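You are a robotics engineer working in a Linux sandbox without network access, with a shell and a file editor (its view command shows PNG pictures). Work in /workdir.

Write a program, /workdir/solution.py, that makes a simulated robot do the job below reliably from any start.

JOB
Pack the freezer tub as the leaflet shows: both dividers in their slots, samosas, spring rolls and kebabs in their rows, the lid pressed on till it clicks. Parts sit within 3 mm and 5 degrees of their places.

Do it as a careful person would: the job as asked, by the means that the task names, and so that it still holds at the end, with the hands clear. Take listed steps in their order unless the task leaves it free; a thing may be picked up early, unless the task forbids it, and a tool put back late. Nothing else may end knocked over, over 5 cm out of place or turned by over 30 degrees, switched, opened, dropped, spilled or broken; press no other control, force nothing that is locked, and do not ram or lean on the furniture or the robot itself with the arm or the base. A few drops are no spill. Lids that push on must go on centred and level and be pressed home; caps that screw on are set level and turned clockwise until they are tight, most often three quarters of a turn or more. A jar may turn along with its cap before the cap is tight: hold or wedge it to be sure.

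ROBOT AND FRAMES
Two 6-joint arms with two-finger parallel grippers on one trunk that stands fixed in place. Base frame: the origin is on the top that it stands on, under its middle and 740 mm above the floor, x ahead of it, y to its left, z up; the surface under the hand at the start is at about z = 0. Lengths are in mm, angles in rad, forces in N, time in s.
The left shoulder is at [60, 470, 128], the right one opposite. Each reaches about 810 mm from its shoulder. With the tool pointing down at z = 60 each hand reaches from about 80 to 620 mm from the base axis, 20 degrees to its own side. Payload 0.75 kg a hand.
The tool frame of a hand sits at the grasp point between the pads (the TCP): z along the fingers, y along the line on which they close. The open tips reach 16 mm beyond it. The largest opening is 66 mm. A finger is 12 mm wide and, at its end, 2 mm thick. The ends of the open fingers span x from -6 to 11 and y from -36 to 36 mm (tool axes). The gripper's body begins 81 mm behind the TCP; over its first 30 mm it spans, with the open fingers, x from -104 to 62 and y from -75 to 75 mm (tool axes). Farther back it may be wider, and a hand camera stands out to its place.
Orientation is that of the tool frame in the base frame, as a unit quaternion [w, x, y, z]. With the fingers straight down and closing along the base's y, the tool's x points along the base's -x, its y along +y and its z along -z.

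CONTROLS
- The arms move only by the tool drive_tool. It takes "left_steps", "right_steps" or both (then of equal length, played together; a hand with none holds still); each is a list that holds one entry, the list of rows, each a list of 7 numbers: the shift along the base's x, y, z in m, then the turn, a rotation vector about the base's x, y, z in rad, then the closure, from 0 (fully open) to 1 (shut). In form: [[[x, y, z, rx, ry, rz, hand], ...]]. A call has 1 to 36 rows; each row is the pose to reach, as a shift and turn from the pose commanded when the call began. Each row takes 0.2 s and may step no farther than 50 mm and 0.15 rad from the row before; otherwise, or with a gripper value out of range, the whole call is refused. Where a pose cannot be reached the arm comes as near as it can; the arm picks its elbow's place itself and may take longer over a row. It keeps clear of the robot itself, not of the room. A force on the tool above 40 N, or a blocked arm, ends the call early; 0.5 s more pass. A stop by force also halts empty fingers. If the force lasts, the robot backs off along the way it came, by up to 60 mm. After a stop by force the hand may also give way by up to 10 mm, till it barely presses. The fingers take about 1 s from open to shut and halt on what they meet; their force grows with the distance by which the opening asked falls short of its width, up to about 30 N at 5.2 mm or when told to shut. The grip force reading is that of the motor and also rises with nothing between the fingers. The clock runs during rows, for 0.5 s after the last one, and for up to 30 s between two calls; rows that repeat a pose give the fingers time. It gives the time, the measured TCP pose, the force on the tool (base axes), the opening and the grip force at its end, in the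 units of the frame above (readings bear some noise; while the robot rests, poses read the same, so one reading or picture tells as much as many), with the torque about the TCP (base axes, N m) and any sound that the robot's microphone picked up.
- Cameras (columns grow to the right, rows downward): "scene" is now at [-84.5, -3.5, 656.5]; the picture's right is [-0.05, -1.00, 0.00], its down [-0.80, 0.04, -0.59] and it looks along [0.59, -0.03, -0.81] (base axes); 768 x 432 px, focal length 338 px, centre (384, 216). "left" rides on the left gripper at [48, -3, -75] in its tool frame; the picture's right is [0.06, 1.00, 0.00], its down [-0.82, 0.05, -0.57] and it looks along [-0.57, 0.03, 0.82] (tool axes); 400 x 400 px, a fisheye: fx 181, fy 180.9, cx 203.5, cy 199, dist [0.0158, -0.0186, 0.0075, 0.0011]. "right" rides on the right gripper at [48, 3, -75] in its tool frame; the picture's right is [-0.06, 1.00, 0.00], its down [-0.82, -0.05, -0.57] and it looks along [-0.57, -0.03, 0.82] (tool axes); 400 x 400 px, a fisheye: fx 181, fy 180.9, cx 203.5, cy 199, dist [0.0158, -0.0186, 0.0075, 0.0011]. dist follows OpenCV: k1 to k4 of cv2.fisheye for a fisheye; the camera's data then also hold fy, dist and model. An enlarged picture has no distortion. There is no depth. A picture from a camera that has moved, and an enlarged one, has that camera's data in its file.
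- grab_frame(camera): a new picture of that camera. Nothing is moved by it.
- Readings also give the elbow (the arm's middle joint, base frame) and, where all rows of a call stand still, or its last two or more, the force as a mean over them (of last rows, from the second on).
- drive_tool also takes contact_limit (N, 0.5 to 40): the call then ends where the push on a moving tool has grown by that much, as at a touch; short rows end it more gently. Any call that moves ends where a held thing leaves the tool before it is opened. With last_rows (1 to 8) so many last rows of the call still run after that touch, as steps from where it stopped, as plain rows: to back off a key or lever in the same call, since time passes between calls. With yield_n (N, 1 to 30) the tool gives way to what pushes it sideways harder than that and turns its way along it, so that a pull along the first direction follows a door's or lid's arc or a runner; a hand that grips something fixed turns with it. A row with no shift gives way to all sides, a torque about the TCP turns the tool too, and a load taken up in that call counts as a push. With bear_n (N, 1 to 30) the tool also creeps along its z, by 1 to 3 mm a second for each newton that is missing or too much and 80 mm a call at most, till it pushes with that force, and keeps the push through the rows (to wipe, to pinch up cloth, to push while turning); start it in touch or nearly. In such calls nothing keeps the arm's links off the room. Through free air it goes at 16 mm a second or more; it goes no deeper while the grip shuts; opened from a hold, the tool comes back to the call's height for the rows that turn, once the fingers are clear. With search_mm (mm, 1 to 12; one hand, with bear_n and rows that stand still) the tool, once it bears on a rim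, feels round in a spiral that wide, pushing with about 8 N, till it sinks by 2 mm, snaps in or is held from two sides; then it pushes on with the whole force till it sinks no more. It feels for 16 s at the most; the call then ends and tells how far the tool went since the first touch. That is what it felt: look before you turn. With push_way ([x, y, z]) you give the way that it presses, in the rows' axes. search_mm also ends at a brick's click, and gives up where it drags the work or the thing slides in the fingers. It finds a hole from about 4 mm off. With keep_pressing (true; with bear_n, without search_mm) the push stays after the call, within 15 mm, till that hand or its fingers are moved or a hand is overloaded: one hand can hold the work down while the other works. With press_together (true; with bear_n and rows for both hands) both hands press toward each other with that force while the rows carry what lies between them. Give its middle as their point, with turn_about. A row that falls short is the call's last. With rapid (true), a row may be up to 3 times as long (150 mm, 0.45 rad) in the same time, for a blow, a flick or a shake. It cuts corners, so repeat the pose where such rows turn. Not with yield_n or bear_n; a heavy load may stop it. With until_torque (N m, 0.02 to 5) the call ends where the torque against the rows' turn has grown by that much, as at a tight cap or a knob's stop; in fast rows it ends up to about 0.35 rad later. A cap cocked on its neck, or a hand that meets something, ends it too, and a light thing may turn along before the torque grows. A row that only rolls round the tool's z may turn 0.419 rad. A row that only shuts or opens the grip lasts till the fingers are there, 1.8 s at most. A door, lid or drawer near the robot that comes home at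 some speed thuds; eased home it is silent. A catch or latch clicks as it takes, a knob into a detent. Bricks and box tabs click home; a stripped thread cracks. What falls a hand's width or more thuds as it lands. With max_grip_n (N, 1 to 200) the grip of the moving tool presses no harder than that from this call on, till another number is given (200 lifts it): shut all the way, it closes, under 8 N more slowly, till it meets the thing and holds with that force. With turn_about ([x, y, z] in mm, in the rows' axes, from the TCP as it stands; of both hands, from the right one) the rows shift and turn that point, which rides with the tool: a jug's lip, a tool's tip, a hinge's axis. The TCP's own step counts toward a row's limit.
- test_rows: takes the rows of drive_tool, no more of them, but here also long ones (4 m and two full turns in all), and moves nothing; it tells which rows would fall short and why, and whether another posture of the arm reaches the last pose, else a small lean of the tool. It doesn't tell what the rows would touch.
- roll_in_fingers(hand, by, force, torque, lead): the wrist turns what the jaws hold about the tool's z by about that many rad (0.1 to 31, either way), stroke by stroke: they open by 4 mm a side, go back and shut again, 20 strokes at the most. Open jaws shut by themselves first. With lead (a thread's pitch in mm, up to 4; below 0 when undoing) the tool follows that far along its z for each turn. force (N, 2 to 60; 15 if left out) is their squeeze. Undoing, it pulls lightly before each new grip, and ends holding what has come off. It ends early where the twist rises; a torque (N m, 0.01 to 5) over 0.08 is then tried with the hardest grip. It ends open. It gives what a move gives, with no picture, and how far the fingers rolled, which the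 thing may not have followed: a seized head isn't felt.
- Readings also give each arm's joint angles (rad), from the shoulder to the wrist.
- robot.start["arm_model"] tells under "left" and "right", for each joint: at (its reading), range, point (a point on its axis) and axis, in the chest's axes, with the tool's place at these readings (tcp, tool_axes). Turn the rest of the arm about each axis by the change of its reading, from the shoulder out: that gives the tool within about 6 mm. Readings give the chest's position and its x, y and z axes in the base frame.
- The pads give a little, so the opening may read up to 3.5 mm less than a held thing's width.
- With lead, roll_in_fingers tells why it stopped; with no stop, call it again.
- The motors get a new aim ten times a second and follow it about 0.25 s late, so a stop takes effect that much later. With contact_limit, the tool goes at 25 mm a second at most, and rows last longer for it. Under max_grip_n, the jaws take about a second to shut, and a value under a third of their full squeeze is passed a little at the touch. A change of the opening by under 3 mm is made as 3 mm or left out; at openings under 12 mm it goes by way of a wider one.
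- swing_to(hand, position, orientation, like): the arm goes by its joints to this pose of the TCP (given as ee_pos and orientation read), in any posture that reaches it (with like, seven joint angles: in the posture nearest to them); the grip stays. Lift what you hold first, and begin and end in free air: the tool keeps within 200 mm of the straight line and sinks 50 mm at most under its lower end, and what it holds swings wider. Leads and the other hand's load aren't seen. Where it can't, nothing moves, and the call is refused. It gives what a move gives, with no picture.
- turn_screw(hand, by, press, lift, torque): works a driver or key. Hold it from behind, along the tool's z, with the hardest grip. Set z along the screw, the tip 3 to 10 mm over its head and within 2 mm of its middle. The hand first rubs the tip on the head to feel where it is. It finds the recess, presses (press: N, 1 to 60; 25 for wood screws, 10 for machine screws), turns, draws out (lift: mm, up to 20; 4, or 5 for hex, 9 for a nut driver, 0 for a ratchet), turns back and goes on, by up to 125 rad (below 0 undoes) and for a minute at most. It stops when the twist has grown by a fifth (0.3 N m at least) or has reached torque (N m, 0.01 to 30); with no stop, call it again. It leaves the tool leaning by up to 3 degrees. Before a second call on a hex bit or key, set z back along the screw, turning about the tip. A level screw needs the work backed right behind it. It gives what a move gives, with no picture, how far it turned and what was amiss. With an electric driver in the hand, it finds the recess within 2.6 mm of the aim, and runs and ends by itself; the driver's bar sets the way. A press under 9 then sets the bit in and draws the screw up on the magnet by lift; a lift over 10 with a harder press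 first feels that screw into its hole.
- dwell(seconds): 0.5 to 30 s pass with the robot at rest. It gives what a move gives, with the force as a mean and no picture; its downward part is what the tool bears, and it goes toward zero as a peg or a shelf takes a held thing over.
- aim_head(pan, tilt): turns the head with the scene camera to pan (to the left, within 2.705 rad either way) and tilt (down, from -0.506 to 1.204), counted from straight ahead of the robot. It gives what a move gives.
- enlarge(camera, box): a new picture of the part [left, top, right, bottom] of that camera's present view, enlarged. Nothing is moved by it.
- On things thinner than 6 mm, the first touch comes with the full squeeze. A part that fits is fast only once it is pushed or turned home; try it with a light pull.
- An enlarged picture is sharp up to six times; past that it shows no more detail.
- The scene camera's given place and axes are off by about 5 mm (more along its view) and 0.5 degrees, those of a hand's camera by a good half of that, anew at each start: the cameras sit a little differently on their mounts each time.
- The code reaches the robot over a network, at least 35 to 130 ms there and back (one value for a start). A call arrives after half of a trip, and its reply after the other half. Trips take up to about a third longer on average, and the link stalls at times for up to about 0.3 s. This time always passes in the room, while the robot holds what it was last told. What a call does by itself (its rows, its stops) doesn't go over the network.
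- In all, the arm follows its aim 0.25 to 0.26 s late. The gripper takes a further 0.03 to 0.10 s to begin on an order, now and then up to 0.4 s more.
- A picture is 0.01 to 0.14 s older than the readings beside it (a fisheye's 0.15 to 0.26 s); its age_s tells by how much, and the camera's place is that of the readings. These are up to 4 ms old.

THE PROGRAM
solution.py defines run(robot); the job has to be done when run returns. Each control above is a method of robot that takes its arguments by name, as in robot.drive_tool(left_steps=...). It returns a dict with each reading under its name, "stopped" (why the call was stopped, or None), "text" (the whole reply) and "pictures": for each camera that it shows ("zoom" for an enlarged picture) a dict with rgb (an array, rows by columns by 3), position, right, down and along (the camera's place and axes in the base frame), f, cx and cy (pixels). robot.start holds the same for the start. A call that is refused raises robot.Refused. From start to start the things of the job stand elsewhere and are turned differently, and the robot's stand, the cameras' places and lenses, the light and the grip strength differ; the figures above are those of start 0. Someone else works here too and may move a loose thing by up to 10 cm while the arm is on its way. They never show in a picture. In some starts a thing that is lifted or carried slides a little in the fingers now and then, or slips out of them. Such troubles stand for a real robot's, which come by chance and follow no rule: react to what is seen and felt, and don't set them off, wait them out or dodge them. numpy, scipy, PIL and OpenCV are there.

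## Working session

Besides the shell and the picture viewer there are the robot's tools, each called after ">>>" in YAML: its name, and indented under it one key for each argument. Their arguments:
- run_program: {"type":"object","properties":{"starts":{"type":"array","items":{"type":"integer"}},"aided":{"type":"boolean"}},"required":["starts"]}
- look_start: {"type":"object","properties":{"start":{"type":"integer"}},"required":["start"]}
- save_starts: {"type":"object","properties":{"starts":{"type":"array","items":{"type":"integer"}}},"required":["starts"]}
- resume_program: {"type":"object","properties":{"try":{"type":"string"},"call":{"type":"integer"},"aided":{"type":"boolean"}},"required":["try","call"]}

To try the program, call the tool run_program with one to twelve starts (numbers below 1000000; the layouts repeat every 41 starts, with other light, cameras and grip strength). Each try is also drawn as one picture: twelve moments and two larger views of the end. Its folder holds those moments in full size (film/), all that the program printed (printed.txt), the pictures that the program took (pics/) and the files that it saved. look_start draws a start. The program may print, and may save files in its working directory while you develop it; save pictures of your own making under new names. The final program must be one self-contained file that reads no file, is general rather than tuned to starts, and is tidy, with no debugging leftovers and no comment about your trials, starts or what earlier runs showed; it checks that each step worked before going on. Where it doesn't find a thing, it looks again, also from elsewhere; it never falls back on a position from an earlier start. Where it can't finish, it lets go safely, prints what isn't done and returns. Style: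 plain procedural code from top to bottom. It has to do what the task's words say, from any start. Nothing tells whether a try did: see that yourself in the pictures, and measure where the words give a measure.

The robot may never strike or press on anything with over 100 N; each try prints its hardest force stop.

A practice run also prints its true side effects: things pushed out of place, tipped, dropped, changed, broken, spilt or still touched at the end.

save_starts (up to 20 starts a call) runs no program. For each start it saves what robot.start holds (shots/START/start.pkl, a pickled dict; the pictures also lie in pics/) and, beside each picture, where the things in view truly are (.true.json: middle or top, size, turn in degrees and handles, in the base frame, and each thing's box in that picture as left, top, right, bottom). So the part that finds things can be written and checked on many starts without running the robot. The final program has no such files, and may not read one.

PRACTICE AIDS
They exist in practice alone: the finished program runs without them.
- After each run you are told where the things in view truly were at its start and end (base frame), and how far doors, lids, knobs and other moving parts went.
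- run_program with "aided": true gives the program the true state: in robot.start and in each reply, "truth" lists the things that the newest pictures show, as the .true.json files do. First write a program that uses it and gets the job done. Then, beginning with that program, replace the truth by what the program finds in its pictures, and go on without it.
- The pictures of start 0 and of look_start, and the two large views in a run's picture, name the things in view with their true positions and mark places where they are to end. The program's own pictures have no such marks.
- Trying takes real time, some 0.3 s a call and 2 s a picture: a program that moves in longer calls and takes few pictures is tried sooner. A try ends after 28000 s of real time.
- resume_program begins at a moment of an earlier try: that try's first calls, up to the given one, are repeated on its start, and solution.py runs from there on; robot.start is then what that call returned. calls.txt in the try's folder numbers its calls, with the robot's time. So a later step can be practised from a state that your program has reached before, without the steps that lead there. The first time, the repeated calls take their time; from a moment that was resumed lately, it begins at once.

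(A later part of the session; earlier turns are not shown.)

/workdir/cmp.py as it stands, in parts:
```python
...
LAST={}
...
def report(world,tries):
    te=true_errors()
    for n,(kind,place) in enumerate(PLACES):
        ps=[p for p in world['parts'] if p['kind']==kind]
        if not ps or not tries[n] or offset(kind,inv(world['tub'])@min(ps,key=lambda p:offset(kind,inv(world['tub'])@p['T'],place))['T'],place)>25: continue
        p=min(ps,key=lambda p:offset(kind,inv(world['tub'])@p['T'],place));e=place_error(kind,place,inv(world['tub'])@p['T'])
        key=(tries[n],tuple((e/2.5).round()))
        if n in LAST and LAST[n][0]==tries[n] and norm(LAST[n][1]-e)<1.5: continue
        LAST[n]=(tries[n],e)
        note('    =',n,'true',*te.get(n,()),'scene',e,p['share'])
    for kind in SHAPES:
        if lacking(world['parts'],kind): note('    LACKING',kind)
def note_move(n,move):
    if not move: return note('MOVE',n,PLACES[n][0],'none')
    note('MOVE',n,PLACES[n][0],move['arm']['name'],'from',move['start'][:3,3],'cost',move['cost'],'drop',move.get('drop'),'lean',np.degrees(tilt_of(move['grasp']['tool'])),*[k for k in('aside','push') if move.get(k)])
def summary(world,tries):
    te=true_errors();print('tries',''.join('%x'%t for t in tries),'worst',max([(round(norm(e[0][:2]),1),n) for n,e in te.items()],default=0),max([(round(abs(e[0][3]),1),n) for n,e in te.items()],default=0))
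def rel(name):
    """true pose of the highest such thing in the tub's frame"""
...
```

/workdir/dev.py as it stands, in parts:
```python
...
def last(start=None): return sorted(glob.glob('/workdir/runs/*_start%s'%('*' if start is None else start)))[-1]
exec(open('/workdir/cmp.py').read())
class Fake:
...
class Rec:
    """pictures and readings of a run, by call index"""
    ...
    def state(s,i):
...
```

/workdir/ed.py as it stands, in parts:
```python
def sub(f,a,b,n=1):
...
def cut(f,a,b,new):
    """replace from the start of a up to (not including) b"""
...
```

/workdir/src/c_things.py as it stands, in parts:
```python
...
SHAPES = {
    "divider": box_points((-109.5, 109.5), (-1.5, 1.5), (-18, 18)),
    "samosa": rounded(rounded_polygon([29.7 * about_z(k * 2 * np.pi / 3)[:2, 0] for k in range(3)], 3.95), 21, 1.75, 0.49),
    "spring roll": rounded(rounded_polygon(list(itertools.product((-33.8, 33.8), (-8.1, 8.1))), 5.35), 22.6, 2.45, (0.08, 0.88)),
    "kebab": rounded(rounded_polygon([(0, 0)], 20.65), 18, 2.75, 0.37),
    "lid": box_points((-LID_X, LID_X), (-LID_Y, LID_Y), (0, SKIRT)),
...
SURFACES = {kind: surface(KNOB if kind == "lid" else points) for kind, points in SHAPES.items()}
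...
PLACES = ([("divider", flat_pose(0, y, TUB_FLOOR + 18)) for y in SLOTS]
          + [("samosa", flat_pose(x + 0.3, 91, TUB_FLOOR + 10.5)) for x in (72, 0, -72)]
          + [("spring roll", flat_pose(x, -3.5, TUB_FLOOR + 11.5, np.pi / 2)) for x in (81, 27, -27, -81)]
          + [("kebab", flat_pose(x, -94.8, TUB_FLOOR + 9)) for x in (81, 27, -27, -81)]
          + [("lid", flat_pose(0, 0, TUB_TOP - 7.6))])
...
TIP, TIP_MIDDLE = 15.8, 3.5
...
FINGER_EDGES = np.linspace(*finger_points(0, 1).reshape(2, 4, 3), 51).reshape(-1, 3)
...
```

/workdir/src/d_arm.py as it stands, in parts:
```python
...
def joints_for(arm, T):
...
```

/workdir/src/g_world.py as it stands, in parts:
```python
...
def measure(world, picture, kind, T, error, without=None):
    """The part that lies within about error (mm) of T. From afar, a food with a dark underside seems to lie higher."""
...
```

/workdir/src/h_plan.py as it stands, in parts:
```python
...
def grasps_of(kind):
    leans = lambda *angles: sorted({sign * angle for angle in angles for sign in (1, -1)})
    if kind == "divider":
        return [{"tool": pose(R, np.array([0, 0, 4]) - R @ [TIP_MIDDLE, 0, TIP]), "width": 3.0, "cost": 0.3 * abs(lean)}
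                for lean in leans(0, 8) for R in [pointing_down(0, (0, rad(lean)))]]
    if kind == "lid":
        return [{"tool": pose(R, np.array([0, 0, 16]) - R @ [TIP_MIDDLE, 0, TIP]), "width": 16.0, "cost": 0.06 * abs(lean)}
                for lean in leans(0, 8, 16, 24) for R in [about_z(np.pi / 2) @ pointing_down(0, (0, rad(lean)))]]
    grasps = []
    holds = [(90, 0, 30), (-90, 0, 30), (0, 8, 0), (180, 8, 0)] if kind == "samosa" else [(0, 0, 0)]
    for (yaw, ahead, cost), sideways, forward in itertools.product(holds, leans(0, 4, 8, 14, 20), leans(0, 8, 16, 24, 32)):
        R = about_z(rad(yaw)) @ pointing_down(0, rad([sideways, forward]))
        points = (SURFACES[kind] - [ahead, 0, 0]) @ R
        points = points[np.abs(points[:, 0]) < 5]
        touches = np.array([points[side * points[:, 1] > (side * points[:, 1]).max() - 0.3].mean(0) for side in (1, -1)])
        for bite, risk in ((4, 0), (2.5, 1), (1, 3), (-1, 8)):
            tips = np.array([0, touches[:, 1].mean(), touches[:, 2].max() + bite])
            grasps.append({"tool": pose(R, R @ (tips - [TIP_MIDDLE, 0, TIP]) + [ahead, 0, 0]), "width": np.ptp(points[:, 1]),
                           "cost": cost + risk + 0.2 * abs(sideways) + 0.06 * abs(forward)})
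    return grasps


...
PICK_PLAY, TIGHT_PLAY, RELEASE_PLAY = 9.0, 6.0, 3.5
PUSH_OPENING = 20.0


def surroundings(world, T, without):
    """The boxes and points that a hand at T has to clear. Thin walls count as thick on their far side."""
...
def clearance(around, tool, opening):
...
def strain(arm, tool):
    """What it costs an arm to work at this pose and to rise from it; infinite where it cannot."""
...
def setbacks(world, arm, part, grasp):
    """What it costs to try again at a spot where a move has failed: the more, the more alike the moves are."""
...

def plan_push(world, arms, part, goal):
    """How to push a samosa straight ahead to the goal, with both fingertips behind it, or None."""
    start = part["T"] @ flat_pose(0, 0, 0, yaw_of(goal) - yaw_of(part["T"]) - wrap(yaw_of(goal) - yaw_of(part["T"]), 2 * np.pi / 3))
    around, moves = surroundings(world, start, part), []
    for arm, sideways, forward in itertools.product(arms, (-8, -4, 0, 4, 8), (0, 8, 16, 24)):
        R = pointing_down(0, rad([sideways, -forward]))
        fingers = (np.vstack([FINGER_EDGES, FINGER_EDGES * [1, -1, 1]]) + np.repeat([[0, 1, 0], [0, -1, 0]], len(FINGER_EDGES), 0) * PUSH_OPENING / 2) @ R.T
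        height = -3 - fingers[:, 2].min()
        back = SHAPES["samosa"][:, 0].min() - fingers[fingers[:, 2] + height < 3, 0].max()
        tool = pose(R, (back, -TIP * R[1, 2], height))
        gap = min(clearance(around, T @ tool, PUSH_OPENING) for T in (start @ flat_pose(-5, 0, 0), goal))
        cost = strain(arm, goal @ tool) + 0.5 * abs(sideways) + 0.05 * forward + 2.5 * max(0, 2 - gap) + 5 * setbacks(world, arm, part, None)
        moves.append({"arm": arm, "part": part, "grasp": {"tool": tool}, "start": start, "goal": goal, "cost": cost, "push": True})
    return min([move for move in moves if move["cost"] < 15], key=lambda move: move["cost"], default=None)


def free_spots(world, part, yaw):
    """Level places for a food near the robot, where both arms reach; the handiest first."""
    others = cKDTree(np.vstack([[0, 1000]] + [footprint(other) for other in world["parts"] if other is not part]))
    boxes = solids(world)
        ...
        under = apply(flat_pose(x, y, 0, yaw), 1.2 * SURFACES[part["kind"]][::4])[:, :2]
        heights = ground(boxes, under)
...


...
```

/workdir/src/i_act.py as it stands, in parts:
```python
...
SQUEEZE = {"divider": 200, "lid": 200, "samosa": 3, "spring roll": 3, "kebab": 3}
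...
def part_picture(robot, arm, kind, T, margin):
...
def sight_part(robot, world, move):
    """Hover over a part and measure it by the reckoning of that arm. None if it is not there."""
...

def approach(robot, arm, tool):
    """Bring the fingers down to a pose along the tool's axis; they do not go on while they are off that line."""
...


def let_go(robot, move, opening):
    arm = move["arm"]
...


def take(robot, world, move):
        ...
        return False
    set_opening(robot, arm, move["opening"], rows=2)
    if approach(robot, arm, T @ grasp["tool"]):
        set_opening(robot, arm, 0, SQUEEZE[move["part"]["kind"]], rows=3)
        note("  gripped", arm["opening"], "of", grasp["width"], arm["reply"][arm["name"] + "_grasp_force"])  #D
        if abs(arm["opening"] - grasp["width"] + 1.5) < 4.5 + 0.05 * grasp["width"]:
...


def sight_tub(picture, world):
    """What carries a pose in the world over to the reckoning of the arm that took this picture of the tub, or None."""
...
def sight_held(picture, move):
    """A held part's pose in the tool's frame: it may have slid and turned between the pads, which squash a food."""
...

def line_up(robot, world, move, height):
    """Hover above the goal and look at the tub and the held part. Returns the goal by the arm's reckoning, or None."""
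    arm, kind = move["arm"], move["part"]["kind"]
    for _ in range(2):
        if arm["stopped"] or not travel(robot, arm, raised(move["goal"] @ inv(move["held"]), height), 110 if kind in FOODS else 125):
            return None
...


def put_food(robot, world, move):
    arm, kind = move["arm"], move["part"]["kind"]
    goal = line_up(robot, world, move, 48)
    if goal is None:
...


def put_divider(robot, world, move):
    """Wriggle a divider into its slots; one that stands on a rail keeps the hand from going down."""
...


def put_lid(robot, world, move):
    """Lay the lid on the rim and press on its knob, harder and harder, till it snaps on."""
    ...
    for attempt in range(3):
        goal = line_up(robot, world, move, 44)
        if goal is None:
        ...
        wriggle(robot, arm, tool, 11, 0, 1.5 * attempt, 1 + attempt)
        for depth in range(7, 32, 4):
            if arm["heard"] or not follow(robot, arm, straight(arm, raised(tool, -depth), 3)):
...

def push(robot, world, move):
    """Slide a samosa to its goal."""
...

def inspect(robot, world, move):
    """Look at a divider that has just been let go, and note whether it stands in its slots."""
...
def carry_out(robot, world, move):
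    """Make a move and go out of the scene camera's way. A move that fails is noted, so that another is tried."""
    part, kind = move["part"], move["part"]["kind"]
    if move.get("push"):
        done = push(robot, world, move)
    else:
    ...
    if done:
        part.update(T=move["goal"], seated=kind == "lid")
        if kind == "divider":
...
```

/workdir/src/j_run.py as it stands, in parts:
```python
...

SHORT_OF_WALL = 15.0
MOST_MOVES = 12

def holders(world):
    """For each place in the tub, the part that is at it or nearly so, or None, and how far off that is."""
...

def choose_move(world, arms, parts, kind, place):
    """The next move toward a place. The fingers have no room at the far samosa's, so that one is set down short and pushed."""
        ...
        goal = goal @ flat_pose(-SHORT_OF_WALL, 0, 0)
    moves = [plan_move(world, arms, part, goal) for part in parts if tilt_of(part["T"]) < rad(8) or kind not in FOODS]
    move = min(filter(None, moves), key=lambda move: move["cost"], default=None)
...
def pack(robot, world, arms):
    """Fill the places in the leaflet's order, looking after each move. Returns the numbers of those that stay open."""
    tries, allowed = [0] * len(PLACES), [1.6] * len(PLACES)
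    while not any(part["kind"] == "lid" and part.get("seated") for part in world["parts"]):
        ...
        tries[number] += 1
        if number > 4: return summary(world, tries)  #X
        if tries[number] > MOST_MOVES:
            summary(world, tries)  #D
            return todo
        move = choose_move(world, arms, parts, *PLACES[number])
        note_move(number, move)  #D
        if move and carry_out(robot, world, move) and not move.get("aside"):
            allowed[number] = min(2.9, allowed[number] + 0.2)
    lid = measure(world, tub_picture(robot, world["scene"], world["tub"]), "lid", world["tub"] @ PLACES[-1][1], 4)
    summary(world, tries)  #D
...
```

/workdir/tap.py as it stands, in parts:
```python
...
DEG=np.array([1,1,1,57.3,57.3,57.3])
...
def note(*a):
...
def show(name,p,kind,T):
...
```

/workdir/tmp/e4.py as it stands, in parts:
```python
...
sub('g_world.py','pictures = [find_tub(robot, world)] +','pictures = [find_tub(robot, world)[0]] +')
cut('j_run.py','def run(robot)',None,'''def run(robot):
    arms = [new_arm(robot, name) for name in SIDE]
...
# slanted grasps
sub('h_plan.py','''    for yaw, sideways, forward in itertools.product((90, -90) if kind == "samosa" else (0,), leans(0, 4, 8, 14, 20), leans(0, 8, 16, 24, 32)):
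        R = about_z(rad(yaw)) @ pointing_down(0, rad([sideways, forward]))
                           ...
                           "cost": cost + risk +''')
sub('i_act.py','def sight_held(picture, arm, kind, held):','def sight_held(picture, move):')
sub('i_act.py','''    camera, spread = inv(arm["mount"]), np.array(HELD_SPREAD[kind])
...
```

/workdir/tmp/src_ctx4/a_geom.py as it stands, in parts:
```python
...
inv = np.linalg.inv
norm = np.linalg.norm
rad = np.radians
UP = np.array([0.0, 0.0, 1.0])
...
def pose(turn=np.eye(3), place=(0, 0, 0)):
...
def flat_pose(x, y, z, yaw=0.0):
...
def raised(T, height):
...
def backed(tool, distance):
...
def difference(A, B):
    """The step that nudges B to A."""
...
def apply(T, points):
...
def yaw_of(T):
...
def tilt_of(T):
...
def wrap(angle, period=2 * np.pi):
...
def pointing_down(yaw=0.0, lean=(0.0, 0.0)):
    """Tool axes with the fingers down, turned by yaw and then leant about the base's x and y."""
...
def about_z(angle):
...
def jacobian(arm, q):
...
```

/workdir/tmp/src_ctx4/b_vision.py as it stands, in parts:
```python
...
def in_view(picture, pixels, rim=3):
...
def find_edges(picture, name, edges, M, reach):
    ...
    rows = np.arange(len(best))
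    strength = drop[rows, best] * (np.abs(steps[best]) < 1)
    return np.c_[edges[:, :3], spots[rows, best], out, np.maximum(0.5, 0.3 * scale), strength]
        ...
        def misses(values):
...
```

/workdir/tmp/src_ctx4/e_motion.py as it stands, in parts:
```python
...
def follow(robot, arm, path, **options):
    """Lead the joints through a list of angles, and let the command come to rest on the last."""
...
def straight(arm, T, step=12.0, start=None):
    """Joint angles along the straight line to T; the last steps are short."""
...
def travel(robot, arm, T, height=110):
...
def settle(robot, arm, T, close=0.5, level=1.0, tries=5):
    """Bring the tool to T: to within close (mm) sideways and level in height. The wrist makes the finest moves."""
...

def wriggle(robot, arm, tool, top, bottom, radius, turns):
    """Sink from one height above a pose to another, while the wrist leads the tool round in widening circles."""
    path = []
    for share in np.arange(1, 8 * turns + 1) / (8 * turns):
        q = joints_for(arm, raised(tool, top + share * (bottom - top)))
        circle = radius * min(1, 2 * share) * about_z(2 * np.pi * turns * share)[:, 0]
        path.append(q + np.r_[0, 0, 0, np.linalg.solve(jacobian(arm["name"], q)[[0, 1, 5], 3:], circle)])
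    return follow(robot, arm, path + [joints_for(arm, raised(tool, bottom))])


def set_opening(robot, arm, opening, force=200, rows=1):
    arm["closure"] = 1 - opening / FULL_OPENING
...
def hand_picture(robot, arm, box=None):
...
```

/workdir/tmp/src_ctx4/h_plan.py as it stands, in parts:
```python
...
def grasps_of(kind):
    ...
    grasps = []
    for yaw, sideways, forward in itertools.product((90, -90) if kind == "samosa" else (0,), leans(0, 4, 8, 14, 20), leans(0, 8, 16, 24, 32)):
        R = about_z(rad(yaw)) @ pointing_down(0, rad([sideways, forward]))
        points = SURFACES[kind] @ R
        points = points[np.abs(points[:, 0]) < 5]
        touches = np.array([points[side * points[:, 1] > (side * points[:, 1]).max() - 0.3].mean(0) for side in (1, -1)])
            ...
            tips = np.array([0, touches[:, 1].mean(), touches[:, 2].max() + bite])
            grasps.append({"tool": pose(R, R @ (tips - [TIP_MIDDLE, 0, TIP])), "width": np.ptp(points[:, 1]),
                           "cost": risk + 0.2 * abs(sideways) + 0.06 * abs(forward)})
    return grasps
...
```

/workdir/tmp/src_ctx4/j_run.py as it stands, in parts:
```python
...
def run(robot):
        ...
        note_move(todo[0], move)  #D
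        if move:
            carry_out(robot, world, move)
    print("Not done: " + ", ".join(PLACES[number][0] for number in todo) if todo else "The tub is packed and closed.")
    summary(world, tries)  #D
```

View /workdir/tmp/a.png

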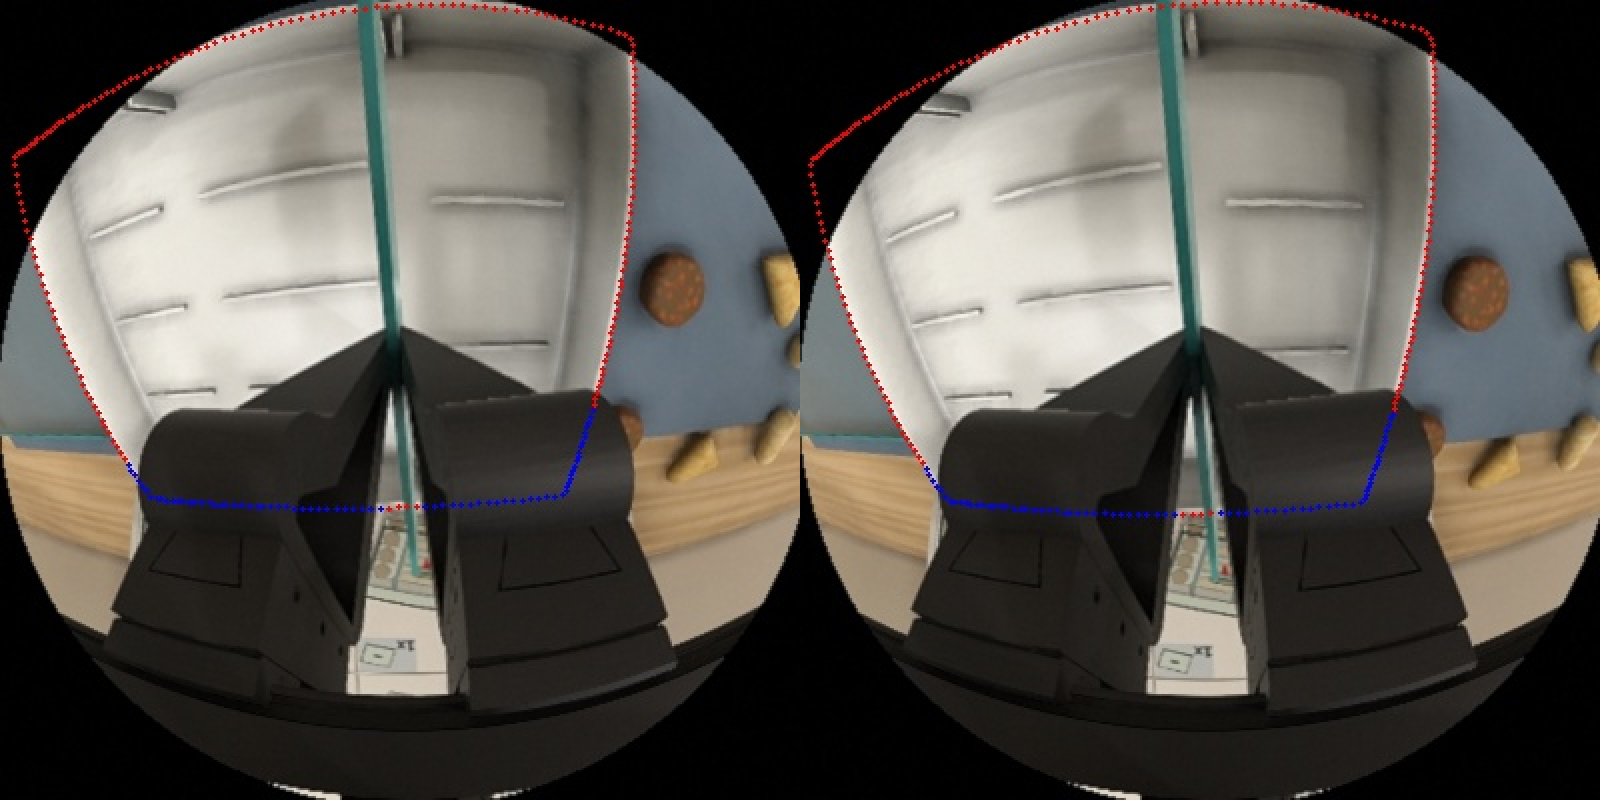

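```bash
cd /workdir && cat > tmp/e5.py <<'EOF'
import sys;sys.path.insert(0,'/workdir')
from ed import *
sub('h_plan.py','''    holds = [(90, 0, 30), (-90, 0, 30), (0, 8, 0), (180, 8, 0)] if kind == "samosa" else [(0, 0, 0)]
    for (yaw, ahead, cost), sideways, forward in itertools.product(holds, leans(0, 4, 8, 14, 20), leans(0, 8, 16, 24, 32)):
        R = about_z(rad(yaw)) @ pointing_down(0, rad([sideways, forward]))
        points = (SURFACES[kind] - [ahead, 0, 0]) @ R
''','''    for yaw, sideways, forward in itertools.product((90, -90) if kind == "samosa" else (0,), leans(0, 4, 8, 14, 20), leans(0, 8, 16, 24, 32)):
        R = about_z(rad(yaw)) @ pointing_down(0, rad([sideways, forward]))
        points = SURFACES[kind] @ R
''')
sub('h_plan.py','''pose(R, R @ (tips - [TIP_MIDDLE, 0, TIP]) + [ahead, 0, 0]), "width": np.ptp(points[:, 1]),
                           "cost": cost + risk +''','''pose(R, R @ (tips - [TIP_MIDDLE, 0, TIP])), "width": np.ptp(points[:, 1]),
                           "cost": risk +''')
sub('h_plan.py','PUSH_OPENING = 20.0\n','')
cut('h_plan.py','def plan_push(','def free_spots','''def plan_slide(world, arms, part, goal, way):
    """How to slide a samosa to the goal with both fingertips, or None: ahead (way 1) by its base, or back (-1) by its sides."""
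    turn = yaw_of(goal) - yaw_of(part["T"])
    start, opening = part["T"] @ flat_pose(0, 0, 0, turn - wrap(turn, 2 * np.pi / 3)), 20.0 if way > 0 else 36.0
    around, moves, base = surroundings(world, start, part), [], SHAPES["samosa"][:, 0].min()
    for arm, sideways, forward in itertools.product(arms, (-8, -4, 0, 4, 8), (0, 8, 16, 24)):
        R = pointing_down(0, rad([sideways, -forward]))
        fingers = np.vstack([(FINGER_EDGES + [0, opening / 2, -TIP]) * [1, side, 1] for side in (1, -1)]) @ R.T
        height = -3 - fingers[:, 2].min()
        tips = fingers[fingers[:, 2] + height < 3]
        edge = base if way > 0 else -2 * base - np.sqrt(3) * np.abs(tips[:, 1])
        tool = backed(pose(R, (way * np.min(way * (edge - tips[:, 0])), 0, height)), TIP)
        ahead, aside = apply(inv(goal), start[:3, 3])[:2]
        gap = min(clearance(around, T @ tool, opening) for T in (goal @ flat_pose(ahead - 5 * way, aside, 0), goal))
        cost = strain(arm, goal @ tool) + 0.5 * abs(sideways) + 0.05 * forward + 2.5 * max(0, 2 - gap) + 3 * setbacks(world, arm, part, None)
        moves.append({"arm": arm, "part": part, "grasp": {"tool": tool}, "start": start, "goal": goal, "opening": opening, "way": way, "cost": cost})
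    return min([move for move in moves if move["cost"] < 18], key=lambda move: move["cost"], default=None)


''')
sub('b_vision.py','strength = drop[rows, best] * (np.abs(steps[best]) < 1)','strength = drop[rows, best] * (np.abs(steps[best]) < 1) * in_view(picture, spots[rows, best], 0)')
cut('e_motion.py','def wriggle(','def set_opening','''def wriggle(robot, arm, tool, top, bottom, radius, turns):
    """Sink from one height above a pose to another, while the wrist leads the tool round in circles and twists it."""
    path = []
    for share in np.arange(1, 8 * turns + 1) / (8 * turns):
        q, angle = joints_for(arm, raised(tool, top + share * (bottom - top))), 2 * np.pi * turns * share
        circle = radius * min(1, turns * share) * np.array([np.cos(angle), np.sin(angle), 0.004 * np.sin(0.6 * angle)])
        path.append(q + np.r_[0, 0, 0, np.linalg.solve(jacobian(arm["name"], q)[[0, 1, 5], 3:], circle)])
    return follow(robot, arm, path + [joints_for(arm, raised(tool, bottom))])


''')
cut('i_act.py','def approach(','def let_go','''def approach(robot, world, move, T, tool):
    """Bring the fingers down to a part at T along the tool's axis, unless they are off that line or the part has gone."""
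    arm, part = move["arm"], move["part"]
    set_opening(robot, arm, move["opening"], rows=2)
    if not (follow(robot, arm, straight(arm, backed(tool, 26))) and settle(robot, arm, backed(tool, 26), 1.5, 3.0, 3)):
        return False
    picture = part_picture(robot, arm, part["kind"], T, 10)
    seen = measure(world, picture, part["kind"], T, 4, part)
    note("  again", seen["share"], difference(seen["T"], T) * DEG); show("again", picture, part["kind"], seen["T"])  #D
    if seen["share"] < 0.3 or norm((seen["T"] - T)[:2, 3]) > 6:
        return False
    if follow(robot, arm, straight(arm, backed(tool, 1), 7)):
        settle(robot, arm, tool, 0.8, 1.0, 3)
    miss = difference(tool, arm["tool"])
    note("  approach", miss * DEG)  #D
    return not arm["stopped"] and norm(miss[:2]) < 2.2 and abs(miss[2]) < 3.5


''')
sub('i_act.py','''    set_opening(robot, arm, move["opening"], rows=2)
    if approach(robot, arm, T @ grasp["tool"]):
        set_opening(robot, arm, 0, SQUEEZE[move["part"]["kind"]], rows=3)
''','''    if approach(robot, world, move, T, T @ grasp["tool"]):
        set_opening(robot, arm, max(0, grasp["width"] - 12), SQUEEZE[move["part"]["kind"]], rows=3)
''')
sub('i_act.py','''def line_up(robot, world, move, height):
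    """Hover above the goal and look''','''def line_up(robot, world, move, hover):
    """Hover near the goal and look''')
sub('i_act.py','''not travel(robot, arm, raised(move["goal"] @ inv(move["held"]), height), 110''','''not travel(robot, arm, flat_pose(*hover) @ move["goal"] @ inv(move["held"]), 110''')
sub('i_act.py','line_up(robot, world, move, 48)','line_up(robot, world, move, (0, 0, 48))')
sub('i_act.py','line_up(robot, world, move, 44)','line_up(robot, world, move, (0, 0, 44))')
sub('i_act.py','range(7, 32, 4)','range(7, 44, 4)')
cut('i_act.py','def put_divider(','def put_lid','''def in_slots(robot, world, move):
    """Whether both ends of the held divider have gone in between their rails."""
    picture = hand_picture(robot, move["arm"])
    move["held"], shift = sight_held(picture, move)[0], sight_tub(picture, world)
    if shift is None:
        return False
    ends = apply(inv(shift @ move["goal"]) @ move["arm"]["tool"] @ move["held"], [(-105, 0, 0), (105, 0, 0)])
    note("  ends", ends[0], ends[1], rel("teal divider"))  #D
    return np.abs(ends[:, 1]).max() < 3.5 and ends[:, 2].max() < 31


def put_divider(robot, world, move):
    """Wriggle a divider into the mouths of its slots, and push it down only once it is seen to be in both."""
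    arm = move["arm"]
    for attempt in range(6):
        goal = line_up(robot, world, move, (-20, 0, 52))
        if goal is None:
            break
        tool = goal @ inv(move["held"])
        follow(robot, arm, straight(arm, raised(tool, 48), 6))
        follow(robot, arm, straight(arm, raised(tool, 42), 4))
        settle(robot, arm, raised(tool, 41))
        note("  hover", difference(raised(tool, 41), arm["tool"]) * DEG, rel("teal divider"))  #D
        if wriggle(robot, arm, tool, 40, 26, 2.0 + 0.3 * attempt, 5) and in_slots(robot, world, move):
            tool = pose(goal[:3, :3] @ move["held"][:3, :3].T, tool[:3, 3])
            follow(robot, arm, straight(arm, raised(tool, -4), 4))
            note("  down", difference(tool, arm["tool"]) * DEG, arm["force"], rel("teal divider"))  #D
            if (arm["tool"] - tool)[2, 3] < 11:
                let_go(robot, move, 14)
                return True
        follow(robot, arm, straight(arm, pose(arm["tool"][:3, :3], arm["tool"][:3, 3] * [1, 1, 0] + UP * (tool[2, 3] + 55)), 5))
    return False


''')
cut('i_act.py','def push(','def inspect','''def slide(robot, world, move):
    """Slide a samosa to its goal."""
    arm, grasp, way = move["arm"], move["grasp"]["tool"], move["way"]
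    start = sight_part(robot, world, move)
    shift = None if start is None else sight_tub(hand_picture(robot, arm), world)
    if shift is None:
        return False
    goal = shift @ move["goal"]
    ahead, aside = apply(inv(goal), start[:3, 3])[:2]
    done = approach(robot, world, move, start, goal @ flat_pose(ahead - 5 * way, aside, 0) @ grasp)
    if done:
        follow(robot, arm, straight(arm, goal @ flat_pose(-way, 0, 0) @ grasp, 2.5))
        settle(robot, arm, goal @ grasp, 0.5, 2.0, 3)
        note("  pushed", difference(goal @ grasp, arm["tool"]) * DEG)  #D
        follow(robot, arm, straight(arm, goal @ flat_pose(-5 * way, 0, 1) @ grasp, 3))
    let_go(robot, move, move["opening"])
    return done


''')
sub('i_act.py','''    if move.get("push"):
        done = push(robot, world, move)''','''    if "way" in move:
        done = slide(robot, world, move)''')
sub('i_act.py','seated=kind == "lid")','seated=kind == "lid", last=move)')
cut('j_run.py','def choose_move(','    moves = [plan_move','''def choose_slide(world, arms, part, goal, allowed):
    """Push a samosa that lies in line toward its place, first not quite and then by what was missing; else draw it back."""
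    ahead, aside = apply(inv(goal), part["T"][:3, 3])[:2]
    last = part.get("last", {})
    if tilt_of(part["T"]) > rad(5) or abs(aside) > 12 or ahead < -25:
        return None
    if ahead < -1 and abs(aside) < allowed - 0.3 and abs(wrap(yaw_of(part["T"]) - yaw_of(goal), 2 * np.pi / 3)) < rad(12):
        arms, aim = ([last["arm"]], min(2.5, last["aim"] - ahead)) if "aim" in last else (arms, max(-3.0, ahead / 4))
        move = plan_slide(world, arms, part, goal @ flat_pose(aim, 0, 0), 1)
        return move and dict(move, aim=aim)
    return plan_slide(world, arms, part, goal @ flat_pose(1 - SHORT_OF_WALL, 0, 0), -1) if ahead > -9 else None


def choose_move(world, arms, parts, number, allowed):
    """The next move toward a place. The fingers have no room at the far samosa's, so that one is set down short and pushed."""
    kind, goal = PLACES[number][0], world["tub"] @ PLACES[number][1]
    if number == FAR_SAMOSA:
        if len(parts) == 1 and (move := choose_slide(world, arms, parts[0], goal, allowed)):
            return move
        goal = goal @ flat_pose(-SHORT_OF_WALL, 0, 0)
''')
sub('j_run.py','SHORT_OF_WALL = 15.0\nMOST_MOVES = 12','FAR_SAMOSA, SHORT_OF_WALL = 2, 15.0\nMOST_MOVES = 16')
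sub('j_run.py','[1.6] * len','[1.8] * len')
sub('j_run.py','choose_move(world, arms, parts, *PLACES[number])','choose_move(world, arms, parts, number, allowed[number])')
sub('j_run.py','''        if move and carry_out(robot, world, move) and not move.get("aside"):
            allowed[number] = min(2.9, allowed[number] + 0.2)
''','''        if move:
            carry_out(robot, world, move)
        if misses[number] < np.inf:
            allowed[number] = min(2.9, allowed[number] + 0.15)
''')
sub('/workdir/cmp.py',"*[k for k in('aside','push') if move.get(k)]","*[k for k in('aside',) if move.get(k)],*(['push',move['way'],move.get('aim')] if 'way' in move else [])")
sub('/workdir/cmp.py',"if n in LAST and LAST[n][0]==tries[n] and norm(LAST[n][1]-e)<1.5: continue","if n in LAST and LAST[n][0]==tries[n] and norm(LAST[n][1]-e)<1.2: continue")
sub('/workdir/cmp.py',"(round(norm(e[0][:2]),1),n)","(round(float(norm(e[0][:2])),1),n)")
sub('/workdir/cmp.py',"(round(abs(e[0][3]),1),n)","(round(float(abs(e[0][3])),1),n)")
sub('j_run.py','        if number > 4: return summary(world, tries)  #X\n','        if number > 5: return summary(world, tries)  #X\n')
EOF
python tmp/e5.py && ./build.sh cmp.py tap.py && python - <<'EOF'
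from dev import *
R=Rec('runs/021_start11');arms,w=R.state(230);w['failures']=[]
p=holders(w)[2][0];goal=w['tub']@PLACES[2][1]
for dx,dy in ((0,0),(0,4),(-3,-3),(-18,1)):
    q=dict(p,T=p['T']@np.eye(4));q['T'][:2,3]+=dx,dy;w2=dict(w,parts=[q if o is p else o for o in w['parts']])
    m=choose_move(w2,arms,[q],2,1.8);print(m['arm']['name'],m['cost'],m.get('way'),m.get('aim'),m['grasp']['tool'][:3,3],np.degrees(tilt_of(m['grasp']['tool'])))
EOF
```

```text
Traceback (most recent call last):
  File "<stdin>", line 6, in <module>
TypeError: 'NoneType' object is not subscriptable
```

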